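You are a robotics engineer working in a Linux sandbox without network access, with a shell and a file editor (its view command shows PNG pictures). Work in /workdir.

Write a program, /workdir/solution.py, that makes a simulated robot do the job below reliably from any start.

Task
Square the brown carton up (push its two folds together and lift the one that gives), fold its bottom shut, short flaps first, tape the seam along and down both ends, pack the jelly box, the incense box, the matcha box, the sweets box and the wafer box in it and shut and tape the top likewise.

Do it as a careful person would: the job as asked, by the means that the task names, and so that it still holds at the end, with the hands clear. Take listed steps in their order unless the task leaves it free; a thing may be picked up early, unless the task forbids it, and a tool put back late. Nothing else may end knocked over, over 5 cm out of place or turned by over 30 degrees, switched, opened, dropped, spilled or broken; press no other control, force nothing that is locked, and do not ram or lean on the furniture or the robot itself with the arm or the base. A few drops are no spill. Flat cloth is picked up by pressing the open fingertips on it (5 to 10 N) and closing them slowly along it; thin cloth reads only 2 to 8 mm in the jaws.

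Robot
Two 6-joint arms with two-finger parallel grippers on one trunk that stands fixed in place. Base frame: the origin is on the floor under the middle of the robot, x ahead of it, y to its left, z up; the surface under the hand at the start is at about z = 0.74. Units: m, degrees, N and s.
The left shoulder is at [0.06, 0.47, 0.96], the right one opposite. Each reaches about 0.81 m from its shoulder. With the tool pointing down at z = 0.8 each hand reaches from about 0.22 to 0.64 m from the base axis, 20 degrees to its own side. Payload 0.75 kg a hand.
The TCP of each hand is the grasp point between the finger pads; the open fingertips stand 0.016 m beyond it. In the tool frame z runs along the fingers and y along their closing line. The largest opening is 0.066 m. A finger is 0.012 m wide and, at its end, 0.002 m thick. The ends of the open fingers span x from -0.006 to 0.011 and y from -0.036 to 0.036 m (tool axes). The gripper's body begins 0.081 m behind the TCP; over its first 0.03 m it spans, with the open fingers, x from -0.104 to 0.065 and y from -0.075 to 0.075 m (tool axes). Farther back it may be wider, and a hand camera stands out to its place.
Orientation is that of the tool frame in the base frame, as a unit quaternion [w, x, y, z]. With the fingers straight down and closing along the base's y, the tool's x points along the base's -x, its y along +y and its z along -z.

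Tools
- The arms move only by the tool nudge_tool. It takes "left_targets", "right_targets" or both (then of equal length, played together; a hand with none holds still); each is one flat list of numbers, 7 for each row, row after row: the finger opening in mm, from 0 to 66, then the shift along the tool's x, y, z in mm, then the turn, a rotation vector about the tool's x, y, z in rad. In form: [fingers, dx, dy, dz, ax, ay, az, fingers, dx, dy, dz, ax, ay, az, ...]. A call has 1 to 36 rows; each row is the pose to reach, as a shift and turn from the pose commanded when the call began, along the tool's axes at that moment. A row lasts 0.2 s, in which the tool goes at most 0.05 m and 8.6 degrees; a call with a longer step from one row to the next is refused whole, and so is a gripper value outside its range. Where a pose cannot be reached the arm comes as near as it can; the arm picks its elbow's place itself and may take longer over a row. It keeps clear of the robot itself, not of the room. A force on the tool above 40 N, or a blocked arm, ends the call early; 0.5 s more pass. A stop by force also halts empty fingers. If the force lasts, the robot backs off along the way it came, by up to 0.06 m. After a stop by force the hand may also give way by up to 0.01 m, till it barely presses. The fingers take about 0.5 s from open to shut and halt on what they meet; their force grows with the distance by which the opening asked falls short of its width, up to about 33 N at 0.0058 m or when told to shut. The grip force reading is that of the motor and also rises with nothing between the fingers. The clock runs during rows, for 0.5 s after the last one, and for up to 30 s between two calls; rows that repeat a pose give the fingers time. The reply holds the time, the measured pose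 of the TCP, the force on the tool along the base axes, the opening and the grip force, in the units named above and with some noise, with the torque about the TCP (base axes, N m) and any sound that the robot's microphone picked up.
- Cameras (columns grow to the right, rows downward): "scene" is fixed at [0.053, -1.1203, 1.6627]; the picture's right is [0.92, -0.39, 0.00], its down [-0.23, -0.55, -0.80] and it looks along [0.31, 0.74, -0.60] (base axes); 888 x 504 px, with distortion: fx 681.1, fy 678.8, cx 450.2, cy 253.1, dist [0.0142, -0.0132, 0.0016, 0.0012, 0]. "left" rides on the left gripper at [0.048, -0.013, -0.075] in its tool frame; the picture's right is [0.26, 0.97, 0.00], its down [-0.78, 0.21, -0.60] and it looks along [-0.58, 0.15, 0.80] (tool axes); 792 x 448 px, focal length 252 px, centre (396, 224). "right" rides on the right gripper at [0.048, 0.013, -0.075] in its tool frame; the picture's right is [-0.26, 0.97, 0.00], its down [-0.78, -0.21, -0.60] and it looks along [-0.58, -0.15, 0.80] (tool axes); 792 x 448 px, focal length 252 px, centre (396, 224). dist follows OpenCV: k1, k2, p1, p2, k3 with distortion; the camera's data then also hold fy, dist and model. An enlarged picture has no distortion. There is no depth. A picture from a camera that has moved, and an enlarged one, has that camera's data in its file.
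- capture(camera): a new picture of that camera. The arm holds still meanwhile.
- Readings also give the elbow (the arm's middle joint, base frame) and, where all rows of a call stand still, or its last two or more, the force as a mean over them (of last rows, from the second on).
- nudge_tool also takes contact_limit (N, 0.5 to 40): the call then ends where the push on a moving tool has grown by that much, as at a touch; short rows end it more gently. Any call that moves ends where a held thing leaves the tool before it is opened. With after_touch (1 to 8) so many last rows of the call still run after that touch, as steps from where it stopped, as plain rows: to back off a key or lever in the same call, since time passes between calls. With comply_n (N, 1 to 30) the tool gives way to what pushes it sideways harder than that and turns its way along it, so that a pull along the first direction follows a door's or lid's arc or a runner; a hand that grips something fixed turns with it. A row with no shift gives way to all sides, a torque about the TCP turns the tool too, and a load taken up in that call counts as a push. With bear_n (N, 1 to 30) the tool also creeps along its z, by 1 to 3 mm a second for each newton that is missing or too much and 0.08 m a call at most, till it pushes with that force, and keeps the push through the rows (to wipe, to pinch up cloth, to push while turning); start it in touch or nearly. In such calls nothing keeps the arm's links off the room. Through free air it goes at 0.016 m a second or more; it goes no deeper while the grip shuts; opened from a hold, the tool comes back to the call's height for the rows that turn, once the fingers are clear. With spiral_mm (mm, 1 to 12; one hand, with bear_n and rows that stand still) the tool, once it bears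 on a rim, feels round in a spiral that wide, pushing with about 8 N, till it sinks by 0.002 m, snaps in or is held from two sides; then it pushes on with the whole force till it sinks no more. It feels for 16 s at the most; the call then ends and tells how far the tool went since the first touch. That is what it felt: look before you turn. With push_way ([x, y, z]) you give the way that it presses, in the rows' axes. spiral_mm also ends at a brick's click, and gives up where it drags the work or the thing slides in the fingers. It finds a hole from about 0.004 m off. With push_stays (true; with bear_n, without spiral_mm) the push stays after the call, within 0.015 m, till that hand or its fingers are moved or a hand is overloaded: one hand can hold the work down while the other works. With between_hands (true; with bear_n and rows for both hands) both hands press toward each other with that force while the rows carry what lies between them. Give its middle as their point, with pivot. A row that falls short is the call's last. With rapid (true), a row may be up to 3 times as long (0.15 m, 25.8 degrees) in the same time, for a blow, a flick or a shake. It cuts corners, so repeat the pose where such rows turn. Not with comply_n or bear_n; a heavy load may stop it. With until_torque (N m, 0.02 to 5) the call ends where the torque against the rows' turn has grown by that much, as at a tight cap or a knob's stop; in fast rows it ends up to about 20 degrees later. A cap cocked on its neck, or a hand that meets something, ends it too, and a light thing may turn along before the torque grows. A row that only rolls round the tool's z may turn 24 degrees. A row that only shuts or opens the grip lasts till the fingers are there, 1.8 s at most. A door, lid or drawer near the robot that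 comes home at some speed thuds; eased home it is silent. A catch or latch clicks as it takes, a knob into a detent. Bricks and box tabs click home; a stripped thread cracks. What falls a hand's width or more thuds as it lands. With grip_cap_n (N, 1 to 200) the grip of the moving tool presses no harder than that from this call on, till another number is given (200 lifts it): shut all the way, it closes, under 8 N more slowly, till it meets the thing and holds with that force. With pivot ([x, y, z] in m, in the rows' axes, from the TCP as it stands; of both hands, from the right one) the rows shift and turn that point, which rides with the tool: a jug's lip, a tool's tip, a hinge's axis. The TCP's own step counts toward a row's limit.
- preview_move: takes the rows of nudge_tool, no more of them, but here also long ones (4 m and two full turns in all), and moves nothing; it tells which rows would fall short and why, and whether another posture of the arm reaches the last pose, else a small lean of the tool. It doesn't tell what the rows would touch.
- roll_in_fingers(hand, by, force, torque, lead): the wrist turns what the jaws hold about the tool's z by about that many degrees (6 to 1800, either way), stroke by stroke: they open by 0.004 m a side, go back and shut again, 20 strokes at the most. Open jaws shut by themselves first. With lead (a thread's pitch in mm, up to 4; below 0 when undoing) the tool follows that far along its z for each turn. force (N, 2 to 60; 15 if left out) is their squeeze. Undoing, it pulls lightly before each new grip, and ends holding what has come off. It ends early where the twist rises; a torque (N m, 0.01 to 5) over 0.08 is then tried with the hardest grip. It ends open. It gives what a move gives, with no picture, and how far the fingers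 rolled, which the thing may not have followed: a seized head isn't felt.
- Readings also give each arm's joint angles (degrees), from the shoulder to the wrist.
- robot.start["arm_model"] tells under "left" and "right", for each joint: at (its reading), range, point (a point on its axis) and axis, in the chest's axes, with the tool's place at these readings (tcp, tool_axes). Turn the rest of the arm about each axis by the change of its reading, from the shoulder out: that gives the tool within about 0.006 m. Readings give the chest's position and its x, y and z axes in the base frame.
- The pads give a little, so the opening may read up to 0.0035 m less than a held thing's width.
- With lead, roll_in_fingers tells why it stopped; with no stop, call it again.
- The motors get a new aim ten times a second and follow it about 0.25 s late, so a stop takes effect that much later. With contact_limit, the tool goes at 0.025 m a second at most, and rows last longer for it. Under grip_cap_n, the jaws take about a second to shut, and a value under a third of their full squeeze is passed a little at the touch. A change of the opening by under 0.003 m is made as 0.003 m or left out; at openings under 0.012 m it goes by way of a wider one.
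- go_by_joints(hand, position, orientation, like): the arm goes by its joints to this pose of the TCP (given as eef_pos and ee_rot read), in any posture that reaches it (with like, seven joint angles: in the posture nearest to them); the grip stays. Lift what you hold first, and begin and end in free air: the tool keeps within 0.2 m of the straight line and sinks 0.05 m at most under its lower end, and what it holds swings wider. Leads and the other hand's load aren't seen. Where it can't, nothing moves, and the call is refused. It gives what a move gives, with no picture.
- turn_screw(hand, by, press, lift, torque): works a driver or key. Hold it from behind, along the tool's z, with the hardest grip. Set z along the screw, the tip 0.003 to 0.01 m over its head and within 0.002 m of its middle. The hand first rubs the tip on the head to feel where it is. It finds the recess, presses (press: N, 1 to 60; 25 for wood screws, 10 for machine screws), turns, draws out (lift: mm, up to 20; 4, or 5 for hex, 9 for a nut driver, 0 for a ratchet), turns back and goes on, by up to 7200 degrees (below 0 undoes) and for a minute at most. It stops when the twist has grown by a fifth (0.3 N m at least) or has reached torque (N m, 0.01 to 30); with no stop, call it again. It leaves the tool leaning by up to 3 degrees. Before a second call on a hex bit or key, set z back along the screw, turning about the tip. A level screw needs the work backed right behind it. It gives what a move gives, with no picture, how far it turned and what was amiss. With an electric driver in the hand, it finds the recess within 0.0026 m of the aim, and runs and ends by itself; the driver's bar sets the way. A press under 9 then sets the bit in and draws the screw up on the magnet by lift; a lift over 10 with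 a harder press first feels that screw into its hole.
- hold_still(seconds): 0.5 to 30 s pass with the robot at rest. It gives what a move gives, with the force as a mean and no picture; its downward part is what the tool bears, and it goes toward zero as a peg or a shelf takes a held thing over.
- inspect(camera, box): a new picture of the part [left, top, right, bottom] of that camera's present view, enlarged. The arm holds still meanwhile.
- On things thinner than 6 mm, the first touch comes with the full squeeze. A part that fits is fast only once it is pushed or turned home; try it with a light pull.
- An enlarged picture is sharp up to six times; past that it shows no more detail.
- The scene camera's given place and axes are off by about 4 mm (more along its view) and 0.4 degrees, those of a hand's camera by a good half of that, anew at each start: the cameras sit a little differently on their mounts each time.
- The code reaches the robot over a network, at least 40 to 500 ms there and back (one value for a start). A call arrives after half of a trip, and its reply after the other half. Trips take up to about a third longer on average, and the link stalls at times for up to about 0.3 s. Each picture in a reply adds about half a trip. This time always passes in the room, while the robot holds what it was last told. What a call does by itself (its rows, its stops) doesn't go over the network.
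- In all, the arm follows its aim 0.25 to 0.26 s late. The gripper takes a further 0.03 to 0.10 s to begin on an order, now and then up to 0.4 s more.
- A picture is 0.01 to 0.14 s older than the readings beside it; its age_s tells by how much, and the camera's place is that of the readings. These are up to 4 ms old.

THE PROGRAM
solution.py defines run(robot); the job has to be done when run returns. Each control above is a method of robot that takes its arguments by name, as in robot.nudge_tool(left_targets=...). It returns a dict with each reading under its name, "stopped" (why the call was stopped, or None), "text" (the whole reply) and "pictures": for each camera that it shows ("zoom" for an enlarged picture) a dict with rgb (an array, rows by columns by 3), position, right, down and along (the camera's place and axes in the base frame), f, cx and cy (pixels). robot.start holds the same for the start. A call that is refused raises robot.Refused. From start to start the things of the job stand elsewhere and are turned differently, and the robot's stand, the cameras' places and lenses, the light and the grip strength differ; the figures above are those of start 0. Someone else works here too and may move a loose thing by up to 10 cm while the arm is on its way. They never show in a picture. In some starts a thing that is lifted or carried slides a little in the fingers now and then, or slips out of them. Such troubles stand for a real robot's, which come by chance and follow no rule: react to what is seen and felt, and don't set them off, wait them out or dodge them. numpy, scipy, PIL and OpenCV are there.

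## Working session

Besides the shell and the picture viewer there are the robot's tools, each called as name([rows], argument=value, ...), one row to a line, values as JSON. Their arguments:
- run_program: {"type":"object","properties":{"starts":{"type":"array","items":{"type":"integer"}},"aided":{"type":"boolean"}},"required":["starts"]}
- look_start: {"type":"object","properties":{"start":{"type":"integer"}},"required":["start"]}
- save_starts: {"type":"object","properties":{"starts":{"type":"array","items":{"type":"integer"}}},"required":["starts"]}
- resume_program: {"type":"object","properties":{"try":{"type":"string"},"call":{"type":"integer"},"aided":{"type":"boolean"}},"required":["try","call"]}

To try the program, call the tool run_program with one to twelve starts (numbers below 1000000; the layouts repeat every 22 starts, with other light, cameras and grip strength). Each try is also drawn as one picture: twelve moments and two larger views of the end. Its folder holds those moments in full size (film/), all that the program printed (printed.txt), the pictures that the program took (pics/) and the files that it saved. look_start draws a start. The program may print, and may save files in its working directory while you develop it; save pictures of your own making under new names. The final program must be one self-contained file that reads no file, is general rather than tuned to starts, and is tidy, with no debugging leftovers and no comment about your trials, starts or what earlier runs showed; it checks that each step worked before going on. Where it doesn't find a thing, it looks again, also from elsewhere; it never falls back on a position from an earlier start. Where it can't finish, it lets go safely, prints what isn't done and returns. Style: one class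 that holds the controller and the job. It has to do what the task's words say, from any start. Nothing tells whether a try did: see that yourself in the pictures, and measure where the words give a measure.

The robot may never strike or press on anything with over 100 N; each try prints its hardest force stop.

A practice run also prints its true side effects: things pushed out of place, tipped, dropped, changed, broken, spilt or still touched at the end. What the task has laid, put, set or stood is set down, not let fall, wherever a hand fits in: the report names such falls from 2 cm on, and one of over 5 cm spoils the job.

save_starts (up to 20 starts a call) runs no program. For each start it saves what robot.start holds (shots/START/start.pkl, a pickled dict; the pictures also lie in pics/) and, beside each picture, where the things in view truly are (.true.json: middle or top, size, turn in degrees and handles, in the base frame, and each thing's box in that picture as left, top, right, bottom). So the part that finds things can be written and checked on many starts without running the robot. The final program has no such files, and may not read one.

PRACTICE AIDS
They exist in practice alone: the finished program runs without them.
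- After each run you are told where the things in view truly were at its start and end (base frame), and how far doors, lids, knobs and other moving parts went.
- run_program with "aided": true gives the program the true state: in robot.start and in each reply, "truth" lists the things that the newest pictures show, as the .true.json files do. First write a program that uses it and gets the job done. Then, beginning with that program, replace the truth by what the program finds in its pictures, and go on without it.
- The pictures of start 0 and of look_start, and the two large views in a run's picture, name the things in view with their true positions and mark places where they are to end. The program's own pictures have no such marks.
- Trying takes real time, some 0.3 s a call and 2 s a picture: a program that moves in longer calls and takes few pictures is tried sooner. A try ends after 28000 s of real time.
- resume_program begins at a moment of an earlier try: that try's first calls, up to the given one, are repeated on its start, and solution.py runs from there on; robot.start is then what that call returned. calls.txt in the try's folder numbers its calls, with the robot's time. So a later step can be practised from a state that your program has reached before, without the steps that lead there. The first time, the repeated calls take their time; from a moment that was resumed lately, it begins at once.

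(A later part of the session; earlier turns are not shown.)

run_program(starts=[0,1,2,3,4,5,6,9], aided=true)

```text
start 0: the program ran to its end; ended at 785 s after 277 calls; force stops 0; side effects: none; picture: runs/098_start0/film.png
truly, at the start (base frame, m): brown carton middle [0.373, -0.259, 0.742], turned -17.0 degrees; jelly box middle [0.39, 0.201, 0.756], turned -97.0 degrees; brown carton inside top [0.36, -0.301, 0.818], turned -17.0 degrees; incense box middle [0.49, 0.07, 0.754], turned -10.0 degrees; matcha box middle [0.4, -0.028, 0.759], turned 94.0 degrees; sweets box middle [0.314, 0.076, 0.756], turned -152.0 degrees; wafer box middle [0.543, 0.2, 0.758], turned -148.0 degrees; brown carton front bottom flap middle [0.347, -0.344, 0.742], turned to 0.0 degrees (shut 90.0, open 0.0); brown carton left bottom flap middle [0.315, -0.33, 0.748], turned to 0.0 degrees (shut 90.0, open 0.0); brown carton back bottom flap middle [0.491, -0.386, 0.751], turned to 0.0 degrees (shut 90.0, open 0.0); brown carton left wall middle [0.339, -0.249, 0.748], turned to 2.0 degrees (shut 90.0, open 0.0); brown carton back wall middle [0.516, -0.301, 0.751], turned to 178.0 degrees (shut 90.0, open 0.0); brown carton right bottom flap middle [0.526, -0.393, 0.744], turned to -0.0 degrees (shut 90.0, open 0.0); red tape gun middle [0.445, -0.561, 0.769], turned 0.0 degrees; brown carton left top flap middle [0.363, -0.167, 0.748], turned to 0.0 degrees (shut 90.0, open 0.0); brown carton front top flap middle [0.398, -0.173, 0.742], turned to 0.0 degrees (shut 90.0, open 0.0)
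truly, at the end (base frame, m): brown carton middle [0.487, 0.085, 0.742], turned -100.0 degrees; jelly box middle [0.378, 0.286, 0.756], turned -87.0 degrees; brown carton inside top [0.443, 0.093, 0.818], turned -100.0 degrees; incense box middle [0.531, 0.316, 0.754], turned 84.0 degrees; matcha box middle [0.45, 0.273, 0.759], turned -91.0 degrees; sweets box middle [0.301, 0.208, 0.756], turned -90.0 degrees; wafer box middle [0.592, 0.256, 0.758], turned -99.0 degrees; red tape gun middle [0.445, -0.561, 0.769], turned 0.0 degrees; brown carton left bottom flap middle [0.423, 0.209, 0.819], turned to 1.3 degrees (shut 90.0, open 0.0); brown carton back bottom flap middle [0.399, 0.1, 0.896], turned to -1.3 degrees (shut 90.0, open 0.0); brown carton left wall middle [0.506, 0.195, 0.819], turned to 89.8 degrees (shut 90.0, open 0.0)
truly, parts that move: brown carton front bottom flap turns from 90 (shut) to 0 (open) degrees: 0 at the start, 0 to 0.1 on the way, 0 at the end; brown carton left bottom flap turns from 90 (shut) to 0 (open) degrees: 0 at the start, 0 to 5.4 on the way, 1.3 at the end; brown carton back bottom flap turns from 90 (shut) to 0 (open) degrees: 0 at the start, -2.2 to 0 on the way, -1.3 at the end; brown carton left wall turns from 90 (shut) to 0 (open) degrees: 2 at the start, 2 to 135 on the way, 89.8 at the end; brown carton back wall turns from 90 (shut) to 0 (open) degrees: 178 at the start, 45 to 178 on the way, 90.2 at the end; brown carton right bottom flap turns from 90 (shut) to 0 (open) degrees: -0 at the start, -0 to 2.4 on the way, 1.5 at the end; brown carton left top flap turns from 90 (shut) to 0 (open) degrees: 0 at the start, 0 to 0.4 on the way, 0.4 at the end; brown carton front top flap turns from 90 (shut) to 0 (open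) degrees: 0 at the start, 0 to 0.3 on the way, 0.3 at the end
Not done: squaring the carton up, folding the bottom shut, taping the bottom, turning the carton over, packing the boxes, folding the top shut, taping | troubles 5 cpu 47

start 1: the program ran to its end; ended at 977 s after 332 calls; force stops 0; side effects: none; picture: runs/098_start1/film.png
truly, at the start (base frame, m): jelly box middle [0.301, 0.047, 0.756], turned -133.0 degrees; brown carton inside top [0.488, -0.286, 0.818], turned -90.0 degrees; incense box middle [0.416, -0.061, 0.754], turned -78.0 degrees; matcha box middle [0.611, -0.101, 0.759], turned 85.0 degrees; sweets box middle [0.289, -0.074, 0.756], turned -9.0 degrees; wafer box middle [0.509, 0.037, 0.758], turned 106.0 degrees; brown carton back bottom flap middle [0.443, -0.436, 0.751], turned to 0.0 degrees (shut 90.0, open 0.0); brown carton back wall middle [0.532, -0.436, 0.751], turned to 178.0 degrees (shut 90.0, open 0.0); brown carton front bottom flap middle [0.444, -0.286, 0.742], turned to 0.0 degrees (shut 90.0, open 0.0); brown carton left bottom flap middle [0.448, -0.251, 0.748], turned to 0.0 degrees (shut 90.0, open 0.0); brown carton right bottom flap middle [0.447, -0.471, 0.744], turned to -0.0 degrees (shut 90.0, open 0.0); brown carton left wall middle [0.533, -0.251, 0.748], turned to 2.0 degrees (shut 90.0, open 0.0); brown carton right wall middle [0.532, -0.472, 0.744], turned to 2.0 degrees (shut 90.0, open 0.0); brown carton back top flap middle [0.621, -0.437, 0.751], turned to 0.0 degrees (shut 90.0, open 0.0); brown carton front top flap middle [0.622, -0.287, 0.742], turned to 0.0 degrees (shut 90.0, open 0.0); brown carton left top flap middle [0.618, -0.252, 0.748], turned to 0.0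 degrees (shut 90.0, open 0.0)
truly, at the end (base frame, m): brown carton middle [0.453, 0.039, 0.759], turned -108.0 degrees; jelly box middle [0.365, 0.208, 0.756], turned -90.0 degrees; brown carton inside top [0.406, 0.041, 0.835], turned -108.0 degrees; incense box middle [0.502, 0.213, 0.754], turned -90.0 degrees; matcha box middle [0.434, 0.211, 0.759], turned 90.0 degrees; sweets box middle [0.296, 0.213, 0.756], turned 90.0 degrees; wafer box middle [0.569, 0.211, 0.758], turned 90.0 degrees; red tape gun middle [0.488, -0.664, 0.769], turned -4.0 degrees
truly, parts that move: brown carton back bottom flap turns from 90 (shut) to 0 (open) degrees: 0 at the start, 0 to 0.3 on the way, 0.3 at the end; brown carton back wall turns from 90 (shut) to 0 (open) degrees: 178 at the start, 88.8 to 178 on the way, 157.3 at the end; brown carton front bottom flap turns from 90 (shut) to 0 (open) degrees: 0 at the start, 0 to 1.3 on the way, 1.2 at the end; brown carton left bottom flap turns from 90 (shut) to 0 (open) degrees: 0 at the start, 0 to 0.1 on the way, 0.1 at the end; brown carton right bottom flap turns from 90 (shut) to 0 (open) degrees: -0 at the start, -0 to 1 on the way, 1 at the end; brown carton left wall turns from 90 (shut) to 0 (open) degrees: 2 at the start, 2 to 91.3 on the way, 22.7 at the end; brown carton right wall turns from 90 (shut) to 0 (open) degrees: 2 at the start, 2 to 91.2 on the way, 22.7 at the end; brown carton back top flap turns from 90 (shut) to 0 (open) degrees: 0 at the start, 0 to 0.1 on the way, 0.1 at the end
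Not done: squaring the carton up, folding the bottom shut, taping the bottom, turning the carton over, packing the boxes, folding the top shut, taping | troubles 5 cpu 289

start 2: the program ran to its end; ended at 4198 s after 1352 calls; force stops 0; side effects: none; picture: runs/098_start2/film.png
truly, at the start (base frame, m): brown carton middle [0.406, -0.371, 0.742], turned -95.0 degrees; jelly box middle [0.28, -0.028, 0.756], turned -134.0 degrees; brown carton inside top [0.361, -0.367, 0.818], turned -95.0 degrees; incense box middle [0.587, -0.158, 0.754], turned -89.0 degrees; matcha box middle [0.398, -0.061, 0.759], turned 103.0 degrees; sweets box middle [0.378, 0.094, 0.756], turned 37.0 degrees; wafer box middle [0.319, -0.172, 0.758], turned -79.0 degrees; brown carton front bottom flap middle [0.317, -0.363, 0.742], turned to 0.0 degrees (shut 90.0, open 0.0); brown carton left bottom flap middle [0.324, -0.329, 0.748], turned to 0.0 degrees (shut 90.0, open 0.0); brown carton left wall middle [0.408, -0.336, 0.748], turned to 2.0 degrees (shut 90.0, open 0.0); brown carton back bottom flap middle [0.305, -0.513, 0.751], turned to 0.0 degrees (shut 90.0, open 0.0); brown carton back wall middle [0.394, -0.52, 0.751], turned to 178.0 degrees (shut 90.0, open 0.0); brown carton right bottom flap middle [0.306, -0.548, 0.744], turned to -0.0 degrees (shut 90.0, open 0.0); brown carton right wall middle [0.391, -0.555, 0.744], turned to 2.0 degrees (shut 90.0, open 0.0); brown carton front top flap middle [0.494, -0.378, 0.742], turned to 0.0 degrees (shut 90.0, open 0.0); brown carton left top flap middle [0.493, -0.342, 0.748], turned to 0.0 degrees (shut 90.0, open 0.0)
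truly, at the end (base frame, m): brown carton middle [0.276, 0.001, 0.792], turned 89.0 degrees; jelly box middle [0.363, 0.213, 0.756], turned -90.0 degrees; incense box middle [0.499, 0.214, 0.754], turned 90.0 degrees; matcha box middle [0.438, 0.173, 0.759], turned -91.0 degrees; sweets box middle [0.295, 0.212, 0.756], turned 90.0 degrees; wafer box middle [0.348, 0.087, 0.765], turned -179.0 degrees; red tape gun middle [0.354, -0.738, 0.769], turned -10.0 degrees; brown carton right top flap middle [0.355, 0.114, 0.877], turned to -0.0 degrees (shut 90.0, open 0.0); brown carton left top flap middle [0.351, -0.11, 0.877], turned to 0.0 degrees (shut 90.0, open 0.0)
truly, parts that move: brown carton front bottom flap turns from 90 (shut) to 0 (open) degrees: 0 at the start, 0 to 90.3 on the way, 90 at the end; brown carton left bottom flap turns from 90 (shut) to 0 (open) degrees: 0 at the start, 0 to 131.9 on the way, 89.7 at the end; brown carton left wall turns from 90 (shut) to 0 (open) degrees: 2 at the start, 2 to 135 on the way, 87.5 at the end; brown carton back bottom flap turns from 90 (shut) to 0 (open) degrees: 0 at the start, -0.8 to 90.7 on the way, 90 at the end; brown carton back wall turns from 90 (shut) to 0 (open) degrees: 178 at the start, 45 to 178 on the way, 92.5 at the end; brown carton right bottom flap turns from 90 (shut) to 0 (open) degrees: -0 at the start, -0 to 131.8 on the way, 89.7 at the end; brown carton right wall turns from 90 (shut) to 0 (open) degrees: 2 at the start, 2 to 135 on the way, 87.5 at the end; brown carton front top flap turns from 90 (shut) to 0 (open) degrees: 0 at the start, -58.8 to 1.4 on the way, -30.8 at the end
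Not done: packing the boxes, folding the top shut, taping the top | troubles 29 cpu 393

start 3: the program ran to its end; ended at 1848 s after 626 calls; force stops 0; side effects: none; picture: runs/098_start3/film.png
truly, at the start (base frame, m): brown carton middle [0.408, -0.318, 0.742], turned -57.0 degrees; jelly box middle [0.265, -0.049, 0.756], turned 106.0 degrees; brown carton inside top [0.37, -0.342, 0.818], turned -57.0 degrees; incense box middle [0.406, -0.107, 0.754], turned 37.0 degrees; matcha box middle [0.377, 0.001, 0.759], turned -155.0 degrees; sweets box middle [0.626, -0.255, 0.756], turned 159.0 degrees; wafer box middle [0.543, -0.026, 0.758], turned -55.0 degrees; brown carton front bottom flap middle [0.333, -0.366, 0.742], turned to 0.0 degrees (shut 90.0, open 0.0); brown carton left bottom flap middle [0.317, -0.334, 0.748], turned to 0.0 degrees (shut 90.0, open 0.0); brown carton back bottom flap middle [0.413, -0.492, 0.751], turned to 0.0 degrees (shut 90.0, open 0.0); brown carton left wall middle [0.389, -0.288, 0.748], turned to 2.0 degrees (shut 90.0, open 0.0); brown carton back wall middle [0.488, -0.444, 0.751], turned to 178.0 degrees (shut 90.0, open 0.0); brown carton left top flap middle [0.46, -0.242, 0.748], turned to 0.0 degrees (shut 90.0, open 0.0); brown carton front top flap middle [0.483, -0.27, 0.742], turned to 0.0 degrees (shut 90.0, open 0.0); brown carton back top flap middle [0.563, -0.396, 0.751], turned to 0.0 degrees (shut 90.0, open 0.0); red tape gun middle [0.418, -0.714, 0.769], turned 6.0 degrees
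truly, at the end (base frame, m): brown carton middle [0.339, -0.192, 0.792], turned 141.0 degrees; brown carton front top flap middle [0.363, -0.162, 0.843], turned to 90.3 degrees (shut 90.0, open 0.0); brown carton left top flap middle [0.441, -0.178, 0.839], turned to 90.0 degrees (shut 90.0, open 0.0); red tape gun middle [0.406, -0.72, 0.769], turned 5.0 degrees; brown carton left wall middle [0.472, -0.2, 0.792], turned to 87.6 degrees (shut 90.0, open 0.0); brown carton back top flap middle [0.407, -0.098, 0.843], turned to 90.3 degrees (shut 90.0, open 0.0); brown carton right top flap middle [0.328, -0.083, 0.839], turned to 90.0 degrees (shut 90.0, open 0.0)
truly, parts that move: brown carton front bottom flap turns from 90 (shut) to 0 (open) degrees: 0 at the start, 0 to 90.3 on the way, 90 at the end; brown carton left bottom flap turns from 90 (shut) to 0 (open) degrees: 0 at the start, 0 to 131.8 on the way, 89.7 at the end; brown carton back bottom flap turns from 90 (shut) to 0 (open) degrees: 0 at the start, -1 to 90.5 on the way, 90 at the end; brown carton left wall turns from 90 (shut) to 0 (open) degrees: 2 at the start, 2 to 135 on the way, 87.6 at the end; brown carton back wall turns from 90 (shut) to 0 (open) degrees: 178 at the start, 45 to 178 on the way, 92.4 at the end; brown carton left top flap turns from 90 (shut) to 0 (open) degrees: 0 at the start, 0 to 130.1 on the way, 90 at the end; brown carton front top flap turns from 90 (shut) to 0 (open) degrees: 0 at the start, -60.1 to 90.5 on the way, 90.3 at the end; brown carton back top flap turns from 90 (shut) to 0 (open) degrees: 0 at the start, -59.8 to 90.3 on the way, 90.3 at the end
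The carton is packed and taped. | troubles 0 cpu 153

start 4: the program ran to its end; ended at 1642 s after 504 calls; force stops 6, the hardest at 40 N; side effects: none; picture: runs/098_start4/film.png
truly, at the start (base frame, m): brown carton middle [0.395, -0.304, 0.742], turned -76.0 degrees; jelly box middle [0.384, -0.029, 0.756], turned -133.0 degrees; brown carton inside top [0.352, -0.315, 0.818], turned -76.0 degrees; incense box middle [0.355, 0.124, 0.754], turned 8.0 degrees; matcha box middle [0.636, -0.069, 0.759], turned -66.0 degrees; sweets box middle [0.496, -0.035, 0.756], turned -56.0 degrees; wafer box middle [0.605, 0.129, 0.758], turned 1.0 degrees; brown carton left wall middle [0.386, -0.27, 0.748], turned to 2.0 degrees (shut 90.0, open 0.0); brown carton front top flap middle [0.481, -0.282, 0.742], turned to 0.0 degrees (shut 90.0, open 0.0); brown carton left top flap middle [0.469, -0.249, 0.748], turned to 0.0 degrees (shut 90.0, open 0.0); brown carton back wall middle [0.432, -0.449, 0.751], turned to 178.0 degrees (shut 90.0, open 0.0); brown carton back top flap middle [0.518, -0.427, 0.751], turned to 0.0 degrees (shut 90.0, open 0.0); brown carton front bottom flap middle [0.309, -0.326, 0.742], turned to 0.0 degrees (shut 90.0, open 0.0); brown carton left bottom flap middle [0.304, -0.291, 0.748], turned to 0.0 degrees (shut 90.0, open 0.0); brown carton right wall middle [0.441, -0.483, 0.744], turned to 2.0 degrees (shut 90.0, open 0.0); brown carton back bottom flap middle [0.346, -0.471, 0.751], turned to 0.0 degrees (shut 90.0, open 0.0)
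truly, at the end (base frame, m): brown carton middle [0.446, -0.113, 0.866], turned 90.0 degrees; brown carton inside top [0.37, -0.112, 0.911], turned 90.0 degrees; sweets box middle [0.298, 0.207, 0.756], turned 90.0 degrees; wafer box middle [0.572, 0.216, 0.758], turned -90.0 degrees; brown carton left wall middle [0.369, -0.221, 0.866], turned to 87.4 degrees (shut 90.0, open 0.0); brown carton left bottom flap middle [0.371, -0.183, 0.913], turned to 89.8 degrees (shut 90.0, open 0.0); brown carton left top flap middle [0.369, -0.221, 0.782], turned to 0.2 degrees (shut 90.0, open 0.0); red tape gun middle [0.5, -0.616, 0.769], turned 11.0 degrees; brown carton back bottom flap middle [0.331, -0.105, 0.917], turned to 90.0 degrees (shut 90.0, open 0.0); brown carton front bottom flap middle [0.408, -0.112, 0.917], turned to 90.1 degrees (shut 90.0, open 0.0); brown carton back wall middle [0.293, -0.105, 0.866], turned to 92.6 degrees (shut 90.0, open 0.0)
truly, parts that move: brown carton left wall turns from 90 (shut) to 0 (open) degrees: 2 at the start, 2 to 135 on the way, 87.4 at the end; brown carton front top flap turns from 90 (shut) to 0 (open) degrees: 0 at the start, -1.4 to 1.8 on the way, 0.4 at the end; brown carton left top flap turns from 90 (shut) to 0 (open) degrees: 0 at the start, 0 to 0.2 on the way, 0.2 at the end; brown carton back wall turns from 90 (shut) to 0 (open) degrees: 178 at the start, 45 to 178 on the way, 92.6 at the end; brown carton back top flap turns from 90 (shut) to 0 (open) degrees: 0 at the start, -0.8 to 2 on the way, 0.7 at the end; brown carton front bottom flap turns from 90 (shut) to 0 (open) degrees: 0 at the start, 0 to 90.3 on the way, 90.1 at the end; brown carton left bottom flap turns from 90 (shut) to 0 (open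) degrees: 0 at the start, 0 to 132.1 on the way, 89.8 at the end; brown carton right wall turns from 90 (shut) to 0 (open) degrees: 2 at the start, 2 to 135 on the way, 87.4 at the end
Not done: turning the carton over, packing the boxes, folding the top shut, taping the top | troubles 9 cpu 132

start 5: the program ran to its end; ended at 1661 s after 584 calls; force stops 0; side effects: none; picture: runs/098_start5/film.png
truly, at the start (base frame, m): brown carton middle [0.5, -0.148, 0.742], turned -90.0 degrees; jelly box middle [0.42, 0.223, 0.756], turned -93.0 degrees; brown carton inside top [0.455, -0.148, 0.818], turned -90.0 degrees; incense box middle [0.666, 0.163, 0.754], turned -92.0 degrees; matcha box middle [0.336, 0.085, 0.759], turned 6.0 degrees; sweets box middle [0.551, 0.238, 0.756], turned -140.0 degrees; wafer box middle [0.525, 0.044, 0.758], turned -94.0 degrees; brown carton left bottom flap middle [0.415, -0.113, 0.748], turned to 0.0 degrees (shut 90.0, open 0.0); brown carton front bottom flap middle [0.411, -0.148, 0.742], turned to 0.0 degrees (shut 90.0, open 0.0); brown carton left wall middle [0.5, -0.113, 0.748], turned to 2.0 degrees (shut 90.0, open 0.0); brown carton back bottom flap middle [0.41, -0.298, 0.751], turned to 0.0 degrees (shut 90.0, open 0.0); brown carton back wall middle [0.499, -0.298, 0.751], turned to 178.0 degrees (shut 90.0, open 0.0); brown carton right bottom flap middle [0.414, -0.333, 0.744], turned to -0.0 degrees (shut 90.0, open 0.0); brown carton left top flap middle [0.585, -0.113, 0.748], turned to 0.0 degrees (shut 90.0, open 0.0); brown carton front top flap middle [0.588, -0.148, 0.742], turned to 0.0 degrees (shut 90.0, open 0.0); brown carton right wall middle [0.499, -0.333, 0.744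], turned to 2.0 degrees (shut 90.0, open 0.0)
truly, at the end (base frame, m): brown carton middle [0.338, -0.197, 0.792], turned 142.0 degrees; red tape gun middle [0.479, -0.535, 0.769], turned 5.0 degrees; brown carton front top flap middle [0.362, -0.166, 0.843], turned to 90.3 degrees (shut 90.0, open 0.0); brown carton left top flap middle [0.441, -0.181, 0.839], turned to 90.0 degrees (shut 90.0, open 0.0); brown carton left wall middle [0.472, -0.203, 0.792], turned to 87.6 degrees (shut 90.0, open 0.0); brown carton back top flap middle [0.405, -0.102, 0.843], turned to 90.3 degrees (shut 90.0, open 0.0); brown carton right top flap middle [0.326, -0.088, 0.839], turned to 90.0 degrees (shut 90.0, open 0.0)
truly, parts that move: brown carton left bottom flap turns from 90 (shut) to 0 (open) degrees: 0 at the start, 0 to 132.1 on the way, 89.7 at the end; brown carton front bottom flap turns from 90 (shut) to 0 (open) degrees: 0 at the start, 0 to 90.3 on the way, 90 at the end; brown carton left wall turns from 90 (shut) to 0 (open) degrees: 2 at the start, 2 to 135 on the way, 87.6 at the end; brown carton back bottom flap turns from 90 (shut) to 0 (open) degrees: 0 at the start, -0.4 to 90.7 on the way, 90 at the end; brown carton back wall turns from 90 (shut) to 0 (open) degrees: 178 at the start, 45 to 178 on the way, 92.4 at the end; brown carton right bottom flap turns from 90 (shut) to 0 (open) degrees: -0 at the start, -0 to 131.3 on the way, 89.7 at the end; brown carton left top flap turns from 90 (shut) to 0 (open) degrees: 0 at the start, 0 to 131.3 on the way, 90 at the end; brown carton front top flap turns from 90 (shut) to 0 (open) degrees: 0 at the start, -61.2 to 90.6 on the way, 90.3 at the end
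The carton is packed and taped. | troubles 1 cpu 135

start 6: the program ran to its end; ended at 1900 s after 657 calls; force stops 1, the hardest at 40 N; side effects: none; picture: runs/098_start6/film.png
truly, at the start (base frame, m): jelly box middle [0.335, 0.074, 0.756], turned -107.0 degrees; brown carton inside top [0.434, -0.156, 0.818], turned -92.0 degrees; incense box middle [0.573, 0.136, 0.754], turned -24.0 degrees; matcha box middle [0.514, 0.03, 0.759], turned -97.0 degrees; sweets box middle [0.461, 0.161, 0.756], turned 145.0 degrees; wafer box middle [0.622, 0.252, 0.758], turned -85.0 degrees; brown carton left bottom flap middle [0.395, -0.12, 0.748], turned to 0.0 degrees (shut 90.0, open 0.0); brown carton front bottom flap middle [0.389, -0.155, 0.742], turned to 0.0 degrees (shut 90.0, open 0.0); brown carton left wall middle [0.479, -0.123, 0.748], turned to 2.0 degrees (shut 90.0, open 0.0); brown carton back bottom flap middle [0.384, -0.304, 0.751], turned to 0.0 degrees (shut 90.0, open 0.0); brown carton right bottom flap middle [0.387, -0.34, 0.744], turned to -0.0 degrees (shut 90.0, open 0.0); brown carton back wall middle [0.473, -0.308, 0.751], turned to 178.0 degrees (shut 90.0, open 0.0); brown carton left top flap middle [0.564, -0.126, 0.748], turned to 0.0 degrees (shut 90.0, open 0.0); brown carton front top flap middle [0.567, -0.161, 0.742], turned to 0.0 degrees (shut 90.0, open 0.0); brown carton right wall middle [0.472, -0.343, 0.744], turned to 2.0 degrees (shut 90.0, open 0.0); brown carton back top flap middle [0.562, -0.311, 0.751], turned to 0.0 degrees (shut 90.0, open 0.0)
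truly, at the end (base frame, m): brown carton middle [0.338, -0.184, 0.792], turned 143.0 degrees; red tape gun middle [0.467, -0.518, 0.769], turned 14.0 degrees; brown carton front top flap middle [0.36, -0.154, 0.843], turned to 90.2 degrees (shut 90.0, open 0.0); brown carton left top flap middle [0.443, -0.167, 0.839], turned to 90.0 degrees (shut 90.0, open 0.0); brown carton left wall middle [0.473, -0.19, 0.792], turned to 90.0 degrees (shut 90.0, open 0.0); brown carton back top flap middle [0.407, -0.092, 0.843], turned to 90.3 degrees (shut 90.0, open 0.0); brown carton right top flap middle [0.325, -0.079, 0.839], turned to 90.0 degrees (shut 90.0, open 0.0)
truly, parts that move: brown carton left bottom flap turns from 90 (shut) to 0 (open) degrees: 0 at the start, 0 to 131.9 on the way, 89.7 at the end; brown carton front bottom flap turns from 90 (shut) to 0 (open) degrees: 0 at the start, 0 to 90.3 on the way, 90 at the end; brown carton left wall turns from 90 (shut) to 0 (open) degrees: 2 at the start, 2 to 135 on the way, 90 at the end; brown carton back bottom flap turns from 90 (shut) to 0 (open) degrees: 0 at the start, -0.2 to 90.5 on the way, 90 at the end; brown carton right bottom flap turns from 90 (shut) to 0 (open) degrees: -0 at the start, -0 to 131.8 on the way, 89.7 at the end; brown carton back wall turns from 90 (shut) to 0 (open) degrees: 178 at the start, 45 to 178 on the way, 90 at the end; brown carton left top flap turns from 90 (shut) to 0 (open) degrees: 0 at the start, 0 to 131.2 on the way, 90 at the end; brown carton front top flap turns from 90 (shut) to 0 (open) degrees: 0 at the start, -60 to 90.7 on the way, 90.2 at the end
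The carton is packed and taped. | troubles 1 cpu 178

start 9: the program ran to its end; ended at 1195 s after 365 calls; force stops 1, the hardest at 40 N; side effects: none; picture: runs/098_start9/film.png
truly, at the start (base frame, m): brown carton middle [0.46, -0.246, 0.742], turned -61.0 degrees; jelly box middle [0.475, 0.129, 0.756], turned -37.0 degrees; brown carton inside top [0.421, -0.268, 0.818], turned -61.0 degrees; incense box middle [0.437, -0.024, 0.754], turned 25.0 degrees; matcha box middle [0.622, -0.152, 0.759], turned 122.0 degrees; sweets box middle [0.339, 0.096, 0.756], turned 9.0 degrees; wafer box middle [0.628, 0.107, 0.758], turned -67.0 degrees; brown carton left bottom flap middle [0.369, -0.257, 0.748], turned to 0.0 degrees (shut 90.0, open 0.0); brown carton front bottom flap middle [0.383, -0.289, 0.742], turned to 0.0 degrees (shut 90.0, open 0.0); brown carton left wall middle [0.443, -0.216, 0.748], turned to 2.0 degrees (shut 90.0, open 0.0); brown carton left top flap middle [0.518, -0.175, 0.748], turned to 0.0 degrees (shut 90.0, open 0.0); brown carton front top flap middle [0.538, -0.203, 0.742], turned to 0.0 degrees (shut 90.0, open 0.0); brown carton back bottom flap middle [0.455, -0.42, 0.751], turned to 0.0 degrees (shut 90.0, open 0.0); brown carton back wall middle [0.533, -0.378, 0.751], turned to 178.0 degrees (shut 90.0, open 0.0); brown carton right bottom flap middle [0.476, -0.449, 0.744], turned to -0.0 degrees (shut 90.0, open 0.0); brown carton right wall middle [0.55, -0.408, 0.744], turned to 2.0 degrees (shut 90.0, open 0.0)
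truly, at the end (base frame, m): brown carton middle [0.409, 0.007, 0.866], turned 151.0 degrees; jelly box middle [0.359, 0.21, 0.756], turned 90.0 degrees; brown carton inside top [0.372, -0.061, 0.911], turned 151.0 degrees; incense box middle [0.499, 0.207, 0.754], turned 90.0 degrees; matcha box middle [0.429, 0.211, 0.759], turned -90.0 degrees; sweets box middle [0.292, 0.212, 0.756], turned 90.0 degrees; wafer box middle [0.566, 0.208, 0.758], turned -90.0 degrees; red tape gun middle [0.481, -0.605, 0.769], turned 4.0 degrees; brown carton back bottom flap middle [0.283, -0.082, 0.955], turned to -1.3 degrees (shut 90.0, open 0.0); brown carton left bottom flap middle [0.444, -0.091, 0.951], turned to 0.6 degrees (shut 90.0, open 0.0); brown carton back wall middle [0.284, -0.081, 0.866], turned to 117.1 degrees (shut 90.0, open 0.0)
truly, parts that move: brown carton left bottom flap turns from 90 (shut) to 0 (open) degrees: 0 at the start, 0 to 1.4 on the way, 0.6 at the end; brown carton front bottom flap turns from 90 (shut) to 0 (open) degrees: 0 at the start, -1.3 to 0.5 on the way, -1.3 at the end; brown carton left wall turns from 90 (shut) to 0 (open) degrees: 2 at the start, 2 to 134.8 on the way, 62.9 at the end; brown carton left top flap turns from 90 (shut) to 0 (open) degrees: 0 at the start, 0 to 0 on the way, 0 at the end; brown carton front top flap turns from 90 (shut) to 0 (open) degrees: 0 at the start, -0.4 to 0.9 on the way, 0 at the end; brown carton back bottom flap turns from 90 (shut) to 0 (open) degrees: 0 at the start, -1.3 to 1.7 on the way, -1.3 at the end; brown carton back wall turns from 90 (shut) to 0 (open) degrees: 178 at the start, 45.2 to 178 on the way, 117.1 at the end; brown carton right bottom flap turns from 90 (shut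) to 0 (open) degrees: -0 at the start, -0 to 1.4 on the way, 1 at the end
Not done: folding the bottom shut, taping the bottom, turning the carton over, packing the boxes, folding the top shut, taping the top | troubles 5 cpu 434
```

```bash
cd /workdir; for k in 0 1 9; do echo "== $k"; sed -n '/parked call/,$p' runs/098_start$k/log.txt | cut -c1-150 | head -32; done
```

```text
== 0
[parked call 121 t=318]
#131 see_lying 343,-130,-73,2 | root 344,-130 yaw -73.9 +n tilt 0 w 2 
#138 see_lying 389,-138,-87,2 | root 391,-138 yaw -87.2 +n tilt 0 w 2 
#146 see_lying 412,-130,-103,2 | root 414,-130 yaw -103.0 +n tilt 0 w 2 
#173 calibrate 412.8,-129.4,-102.8,2.0 | root 414,-130 yaw -103.0 +n tilt 0 w 2 
#201 see_lying 413,-74,-104,31 | root 414,-74 yaw -103.8 +n tilt 0 w 31 
#215 see_lying 433,-17,-105,25 | root 435,-18 yaw -105.3 +n tilt 0 w 24 
#230 see_lying 440,8,-105,21 | root 441,7 yaw -105.4 +n tilt 0 w 21 
#245 see_lying 485,87,-100,90 | root 487,85 yaw -100.0 +n tilt 0 w 90 
Trouble: the way from [0.329 0.113 0.895] is out of reach for the right hand
#252 see_lying 485,84,-100,91 | root 487,85 yaw -100.0 +n tilt 0 w 90 
Trouble: the way from [0.329 0.113 0.895] is out of reach for the right hand
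#259 see_lying 484,79,-100,93 | root 487,85 yaw -100.0 +n tilt 0 w 90 
Trouble: the way from [0.329 0.113 0.895] is out of reach for the right hand
#266 see_lying 486,95,-100,87 | root 487,85 yaw -100.0 +n tilt 0 w 90 
Trouble: the way from [0.329 0.113 0.895] is out of reach for the right hand
#273 see_lying 487,98,-100,85 | root 487,85 yaw -100.0 +n tilt 0 w 90 
Trouble: the carton could not be stood up
Not done: squaring the carton up, folding the bottom shut, taping the bottom, turning the carton over, packing the boxes, folding the top shut, taping
== 1
[parked call 136 t=330]
#144 see_lying 468,-203,-108,2 | root 466,-205 yaw -107.7 +n tilt 0 w 2 
#151 see_lying 417,-157,-94,2 | root 416,-157 yaw -94.0 +n tilt 0 w 2 
#159 see_lying 408,-155,-90,2 | root 407,-156 yaw -90.3 +n tilt 0 w 2 
#187 calibrate 408.3,-154.4,-90.1,2.0 | root 407,-155 yaw -90.3 +n tilt 0 w 2 
#210 see_lying 409,-146,-91,2 | root 407,-147 yaw -90.5 +n tilt 0 w 2 
#232 see_lying 407,-137,-91,2 | root 405,-138 yaw -90.7 +n tilt 0 w 2 
#240 see_lying 410,-145,-90,2 | root 408,-146 yaw -90.2 +n tilt 0 w 2 
#267 see_lying RAISED the lying carton was not found
Trouble: the lying carton was not found
Trouble: the carton is not in the fingers
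#285 see_lying RAISED the lying carton was not found
   low score -21
   low score -62
   low score -6
   low score -4
   low score -27
   low score -8
Trouble: the standing carton was not found
Trouble: the carton is not in the fingers
#316 see_lying RAISED the lying carton was not found
   low score -45
   low score -81
   low score -22
   low score -43
   low score -18
   low score -37
Trouble: the standing carton was not found
Not done: squaring the carton up, folding the bottom shut, taping the bottom, turning the carton over, packing the boxes, folding the top shut, taping
== 9
[parked call 178 t=454]
#186 see_lying 405,-179,-77,2 | root 397,-180 yaw -77.6 +n tilt 0 w 2 
#193 see_lying 417,-156,-93,2 | root 410,-157 yaw -93.7 +n tilt 0 w 2 
#224 calibrate 416.1,-156.4,-93.5,2.0 | root 410,-157 yaw -93.7 +n tilt 0 w 2 
#247 see_lying 417,-147,-93,2 | root 409,-147 yaw -93.2 +n tilt 0 w 2 
#268 see_lying 415,-139,-93,2 | root 408,-139 yaw -93.4 +n tilt 0 w 2 
#275 see_lying 415,-158,-91,2 | root 409,-158 yaw -91.8 +n tilt 0 w 2 
   !292 stopped in row 19 (right hand): the force on the tool passed its limit at 40 N (the readings are from after the stop); the commanded pose is n
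     q 33,25,100,34,41,-72 F6,5,-0
#298 see_lying 430,-139,-92,91 | root 424,-111 yaw -92.3 +n tilt 0 w 80 
   low score 74
   low score 33
#315 true 347,-54,-89,79,-1,0,0,-0 err 8,11,0,9,2,-22,1,1 score 175  
[stand call 315 t=856]
   low score -32
   low score -66
   low score 60
   low score -40
   low score -29
   low score -26
Trouble: the standing carton was not found
   low score -57
   low score -78
   low score 32
   low score -26
   low score 36
   low score -31
Trouble: the standing carton was not found
   low score -20
   low score -31
   low score 16
   low score -15
```

```bash
cd /workdir; wc -l src/*.py lab.py; ls runs | tail -12
```

```text
   377 src/a_geometry.py
   321 src/a_vision.py
   418 src/b_control.py
   143 src/c_calibrate.py
   251 src/e_boxes.py
   208 src/f_square.py
   247 src/g_fold.py
   226 src/h_tape.py
   206 src/i_pack.py
    47 src/z_job.py
   210 lab.py
  2654 total
094_start4
095_start2
096_start2
097_start2
098_start0
098_start1
098_start2
098_start3
098_start4
098_start5
098_start6
098_start9
```

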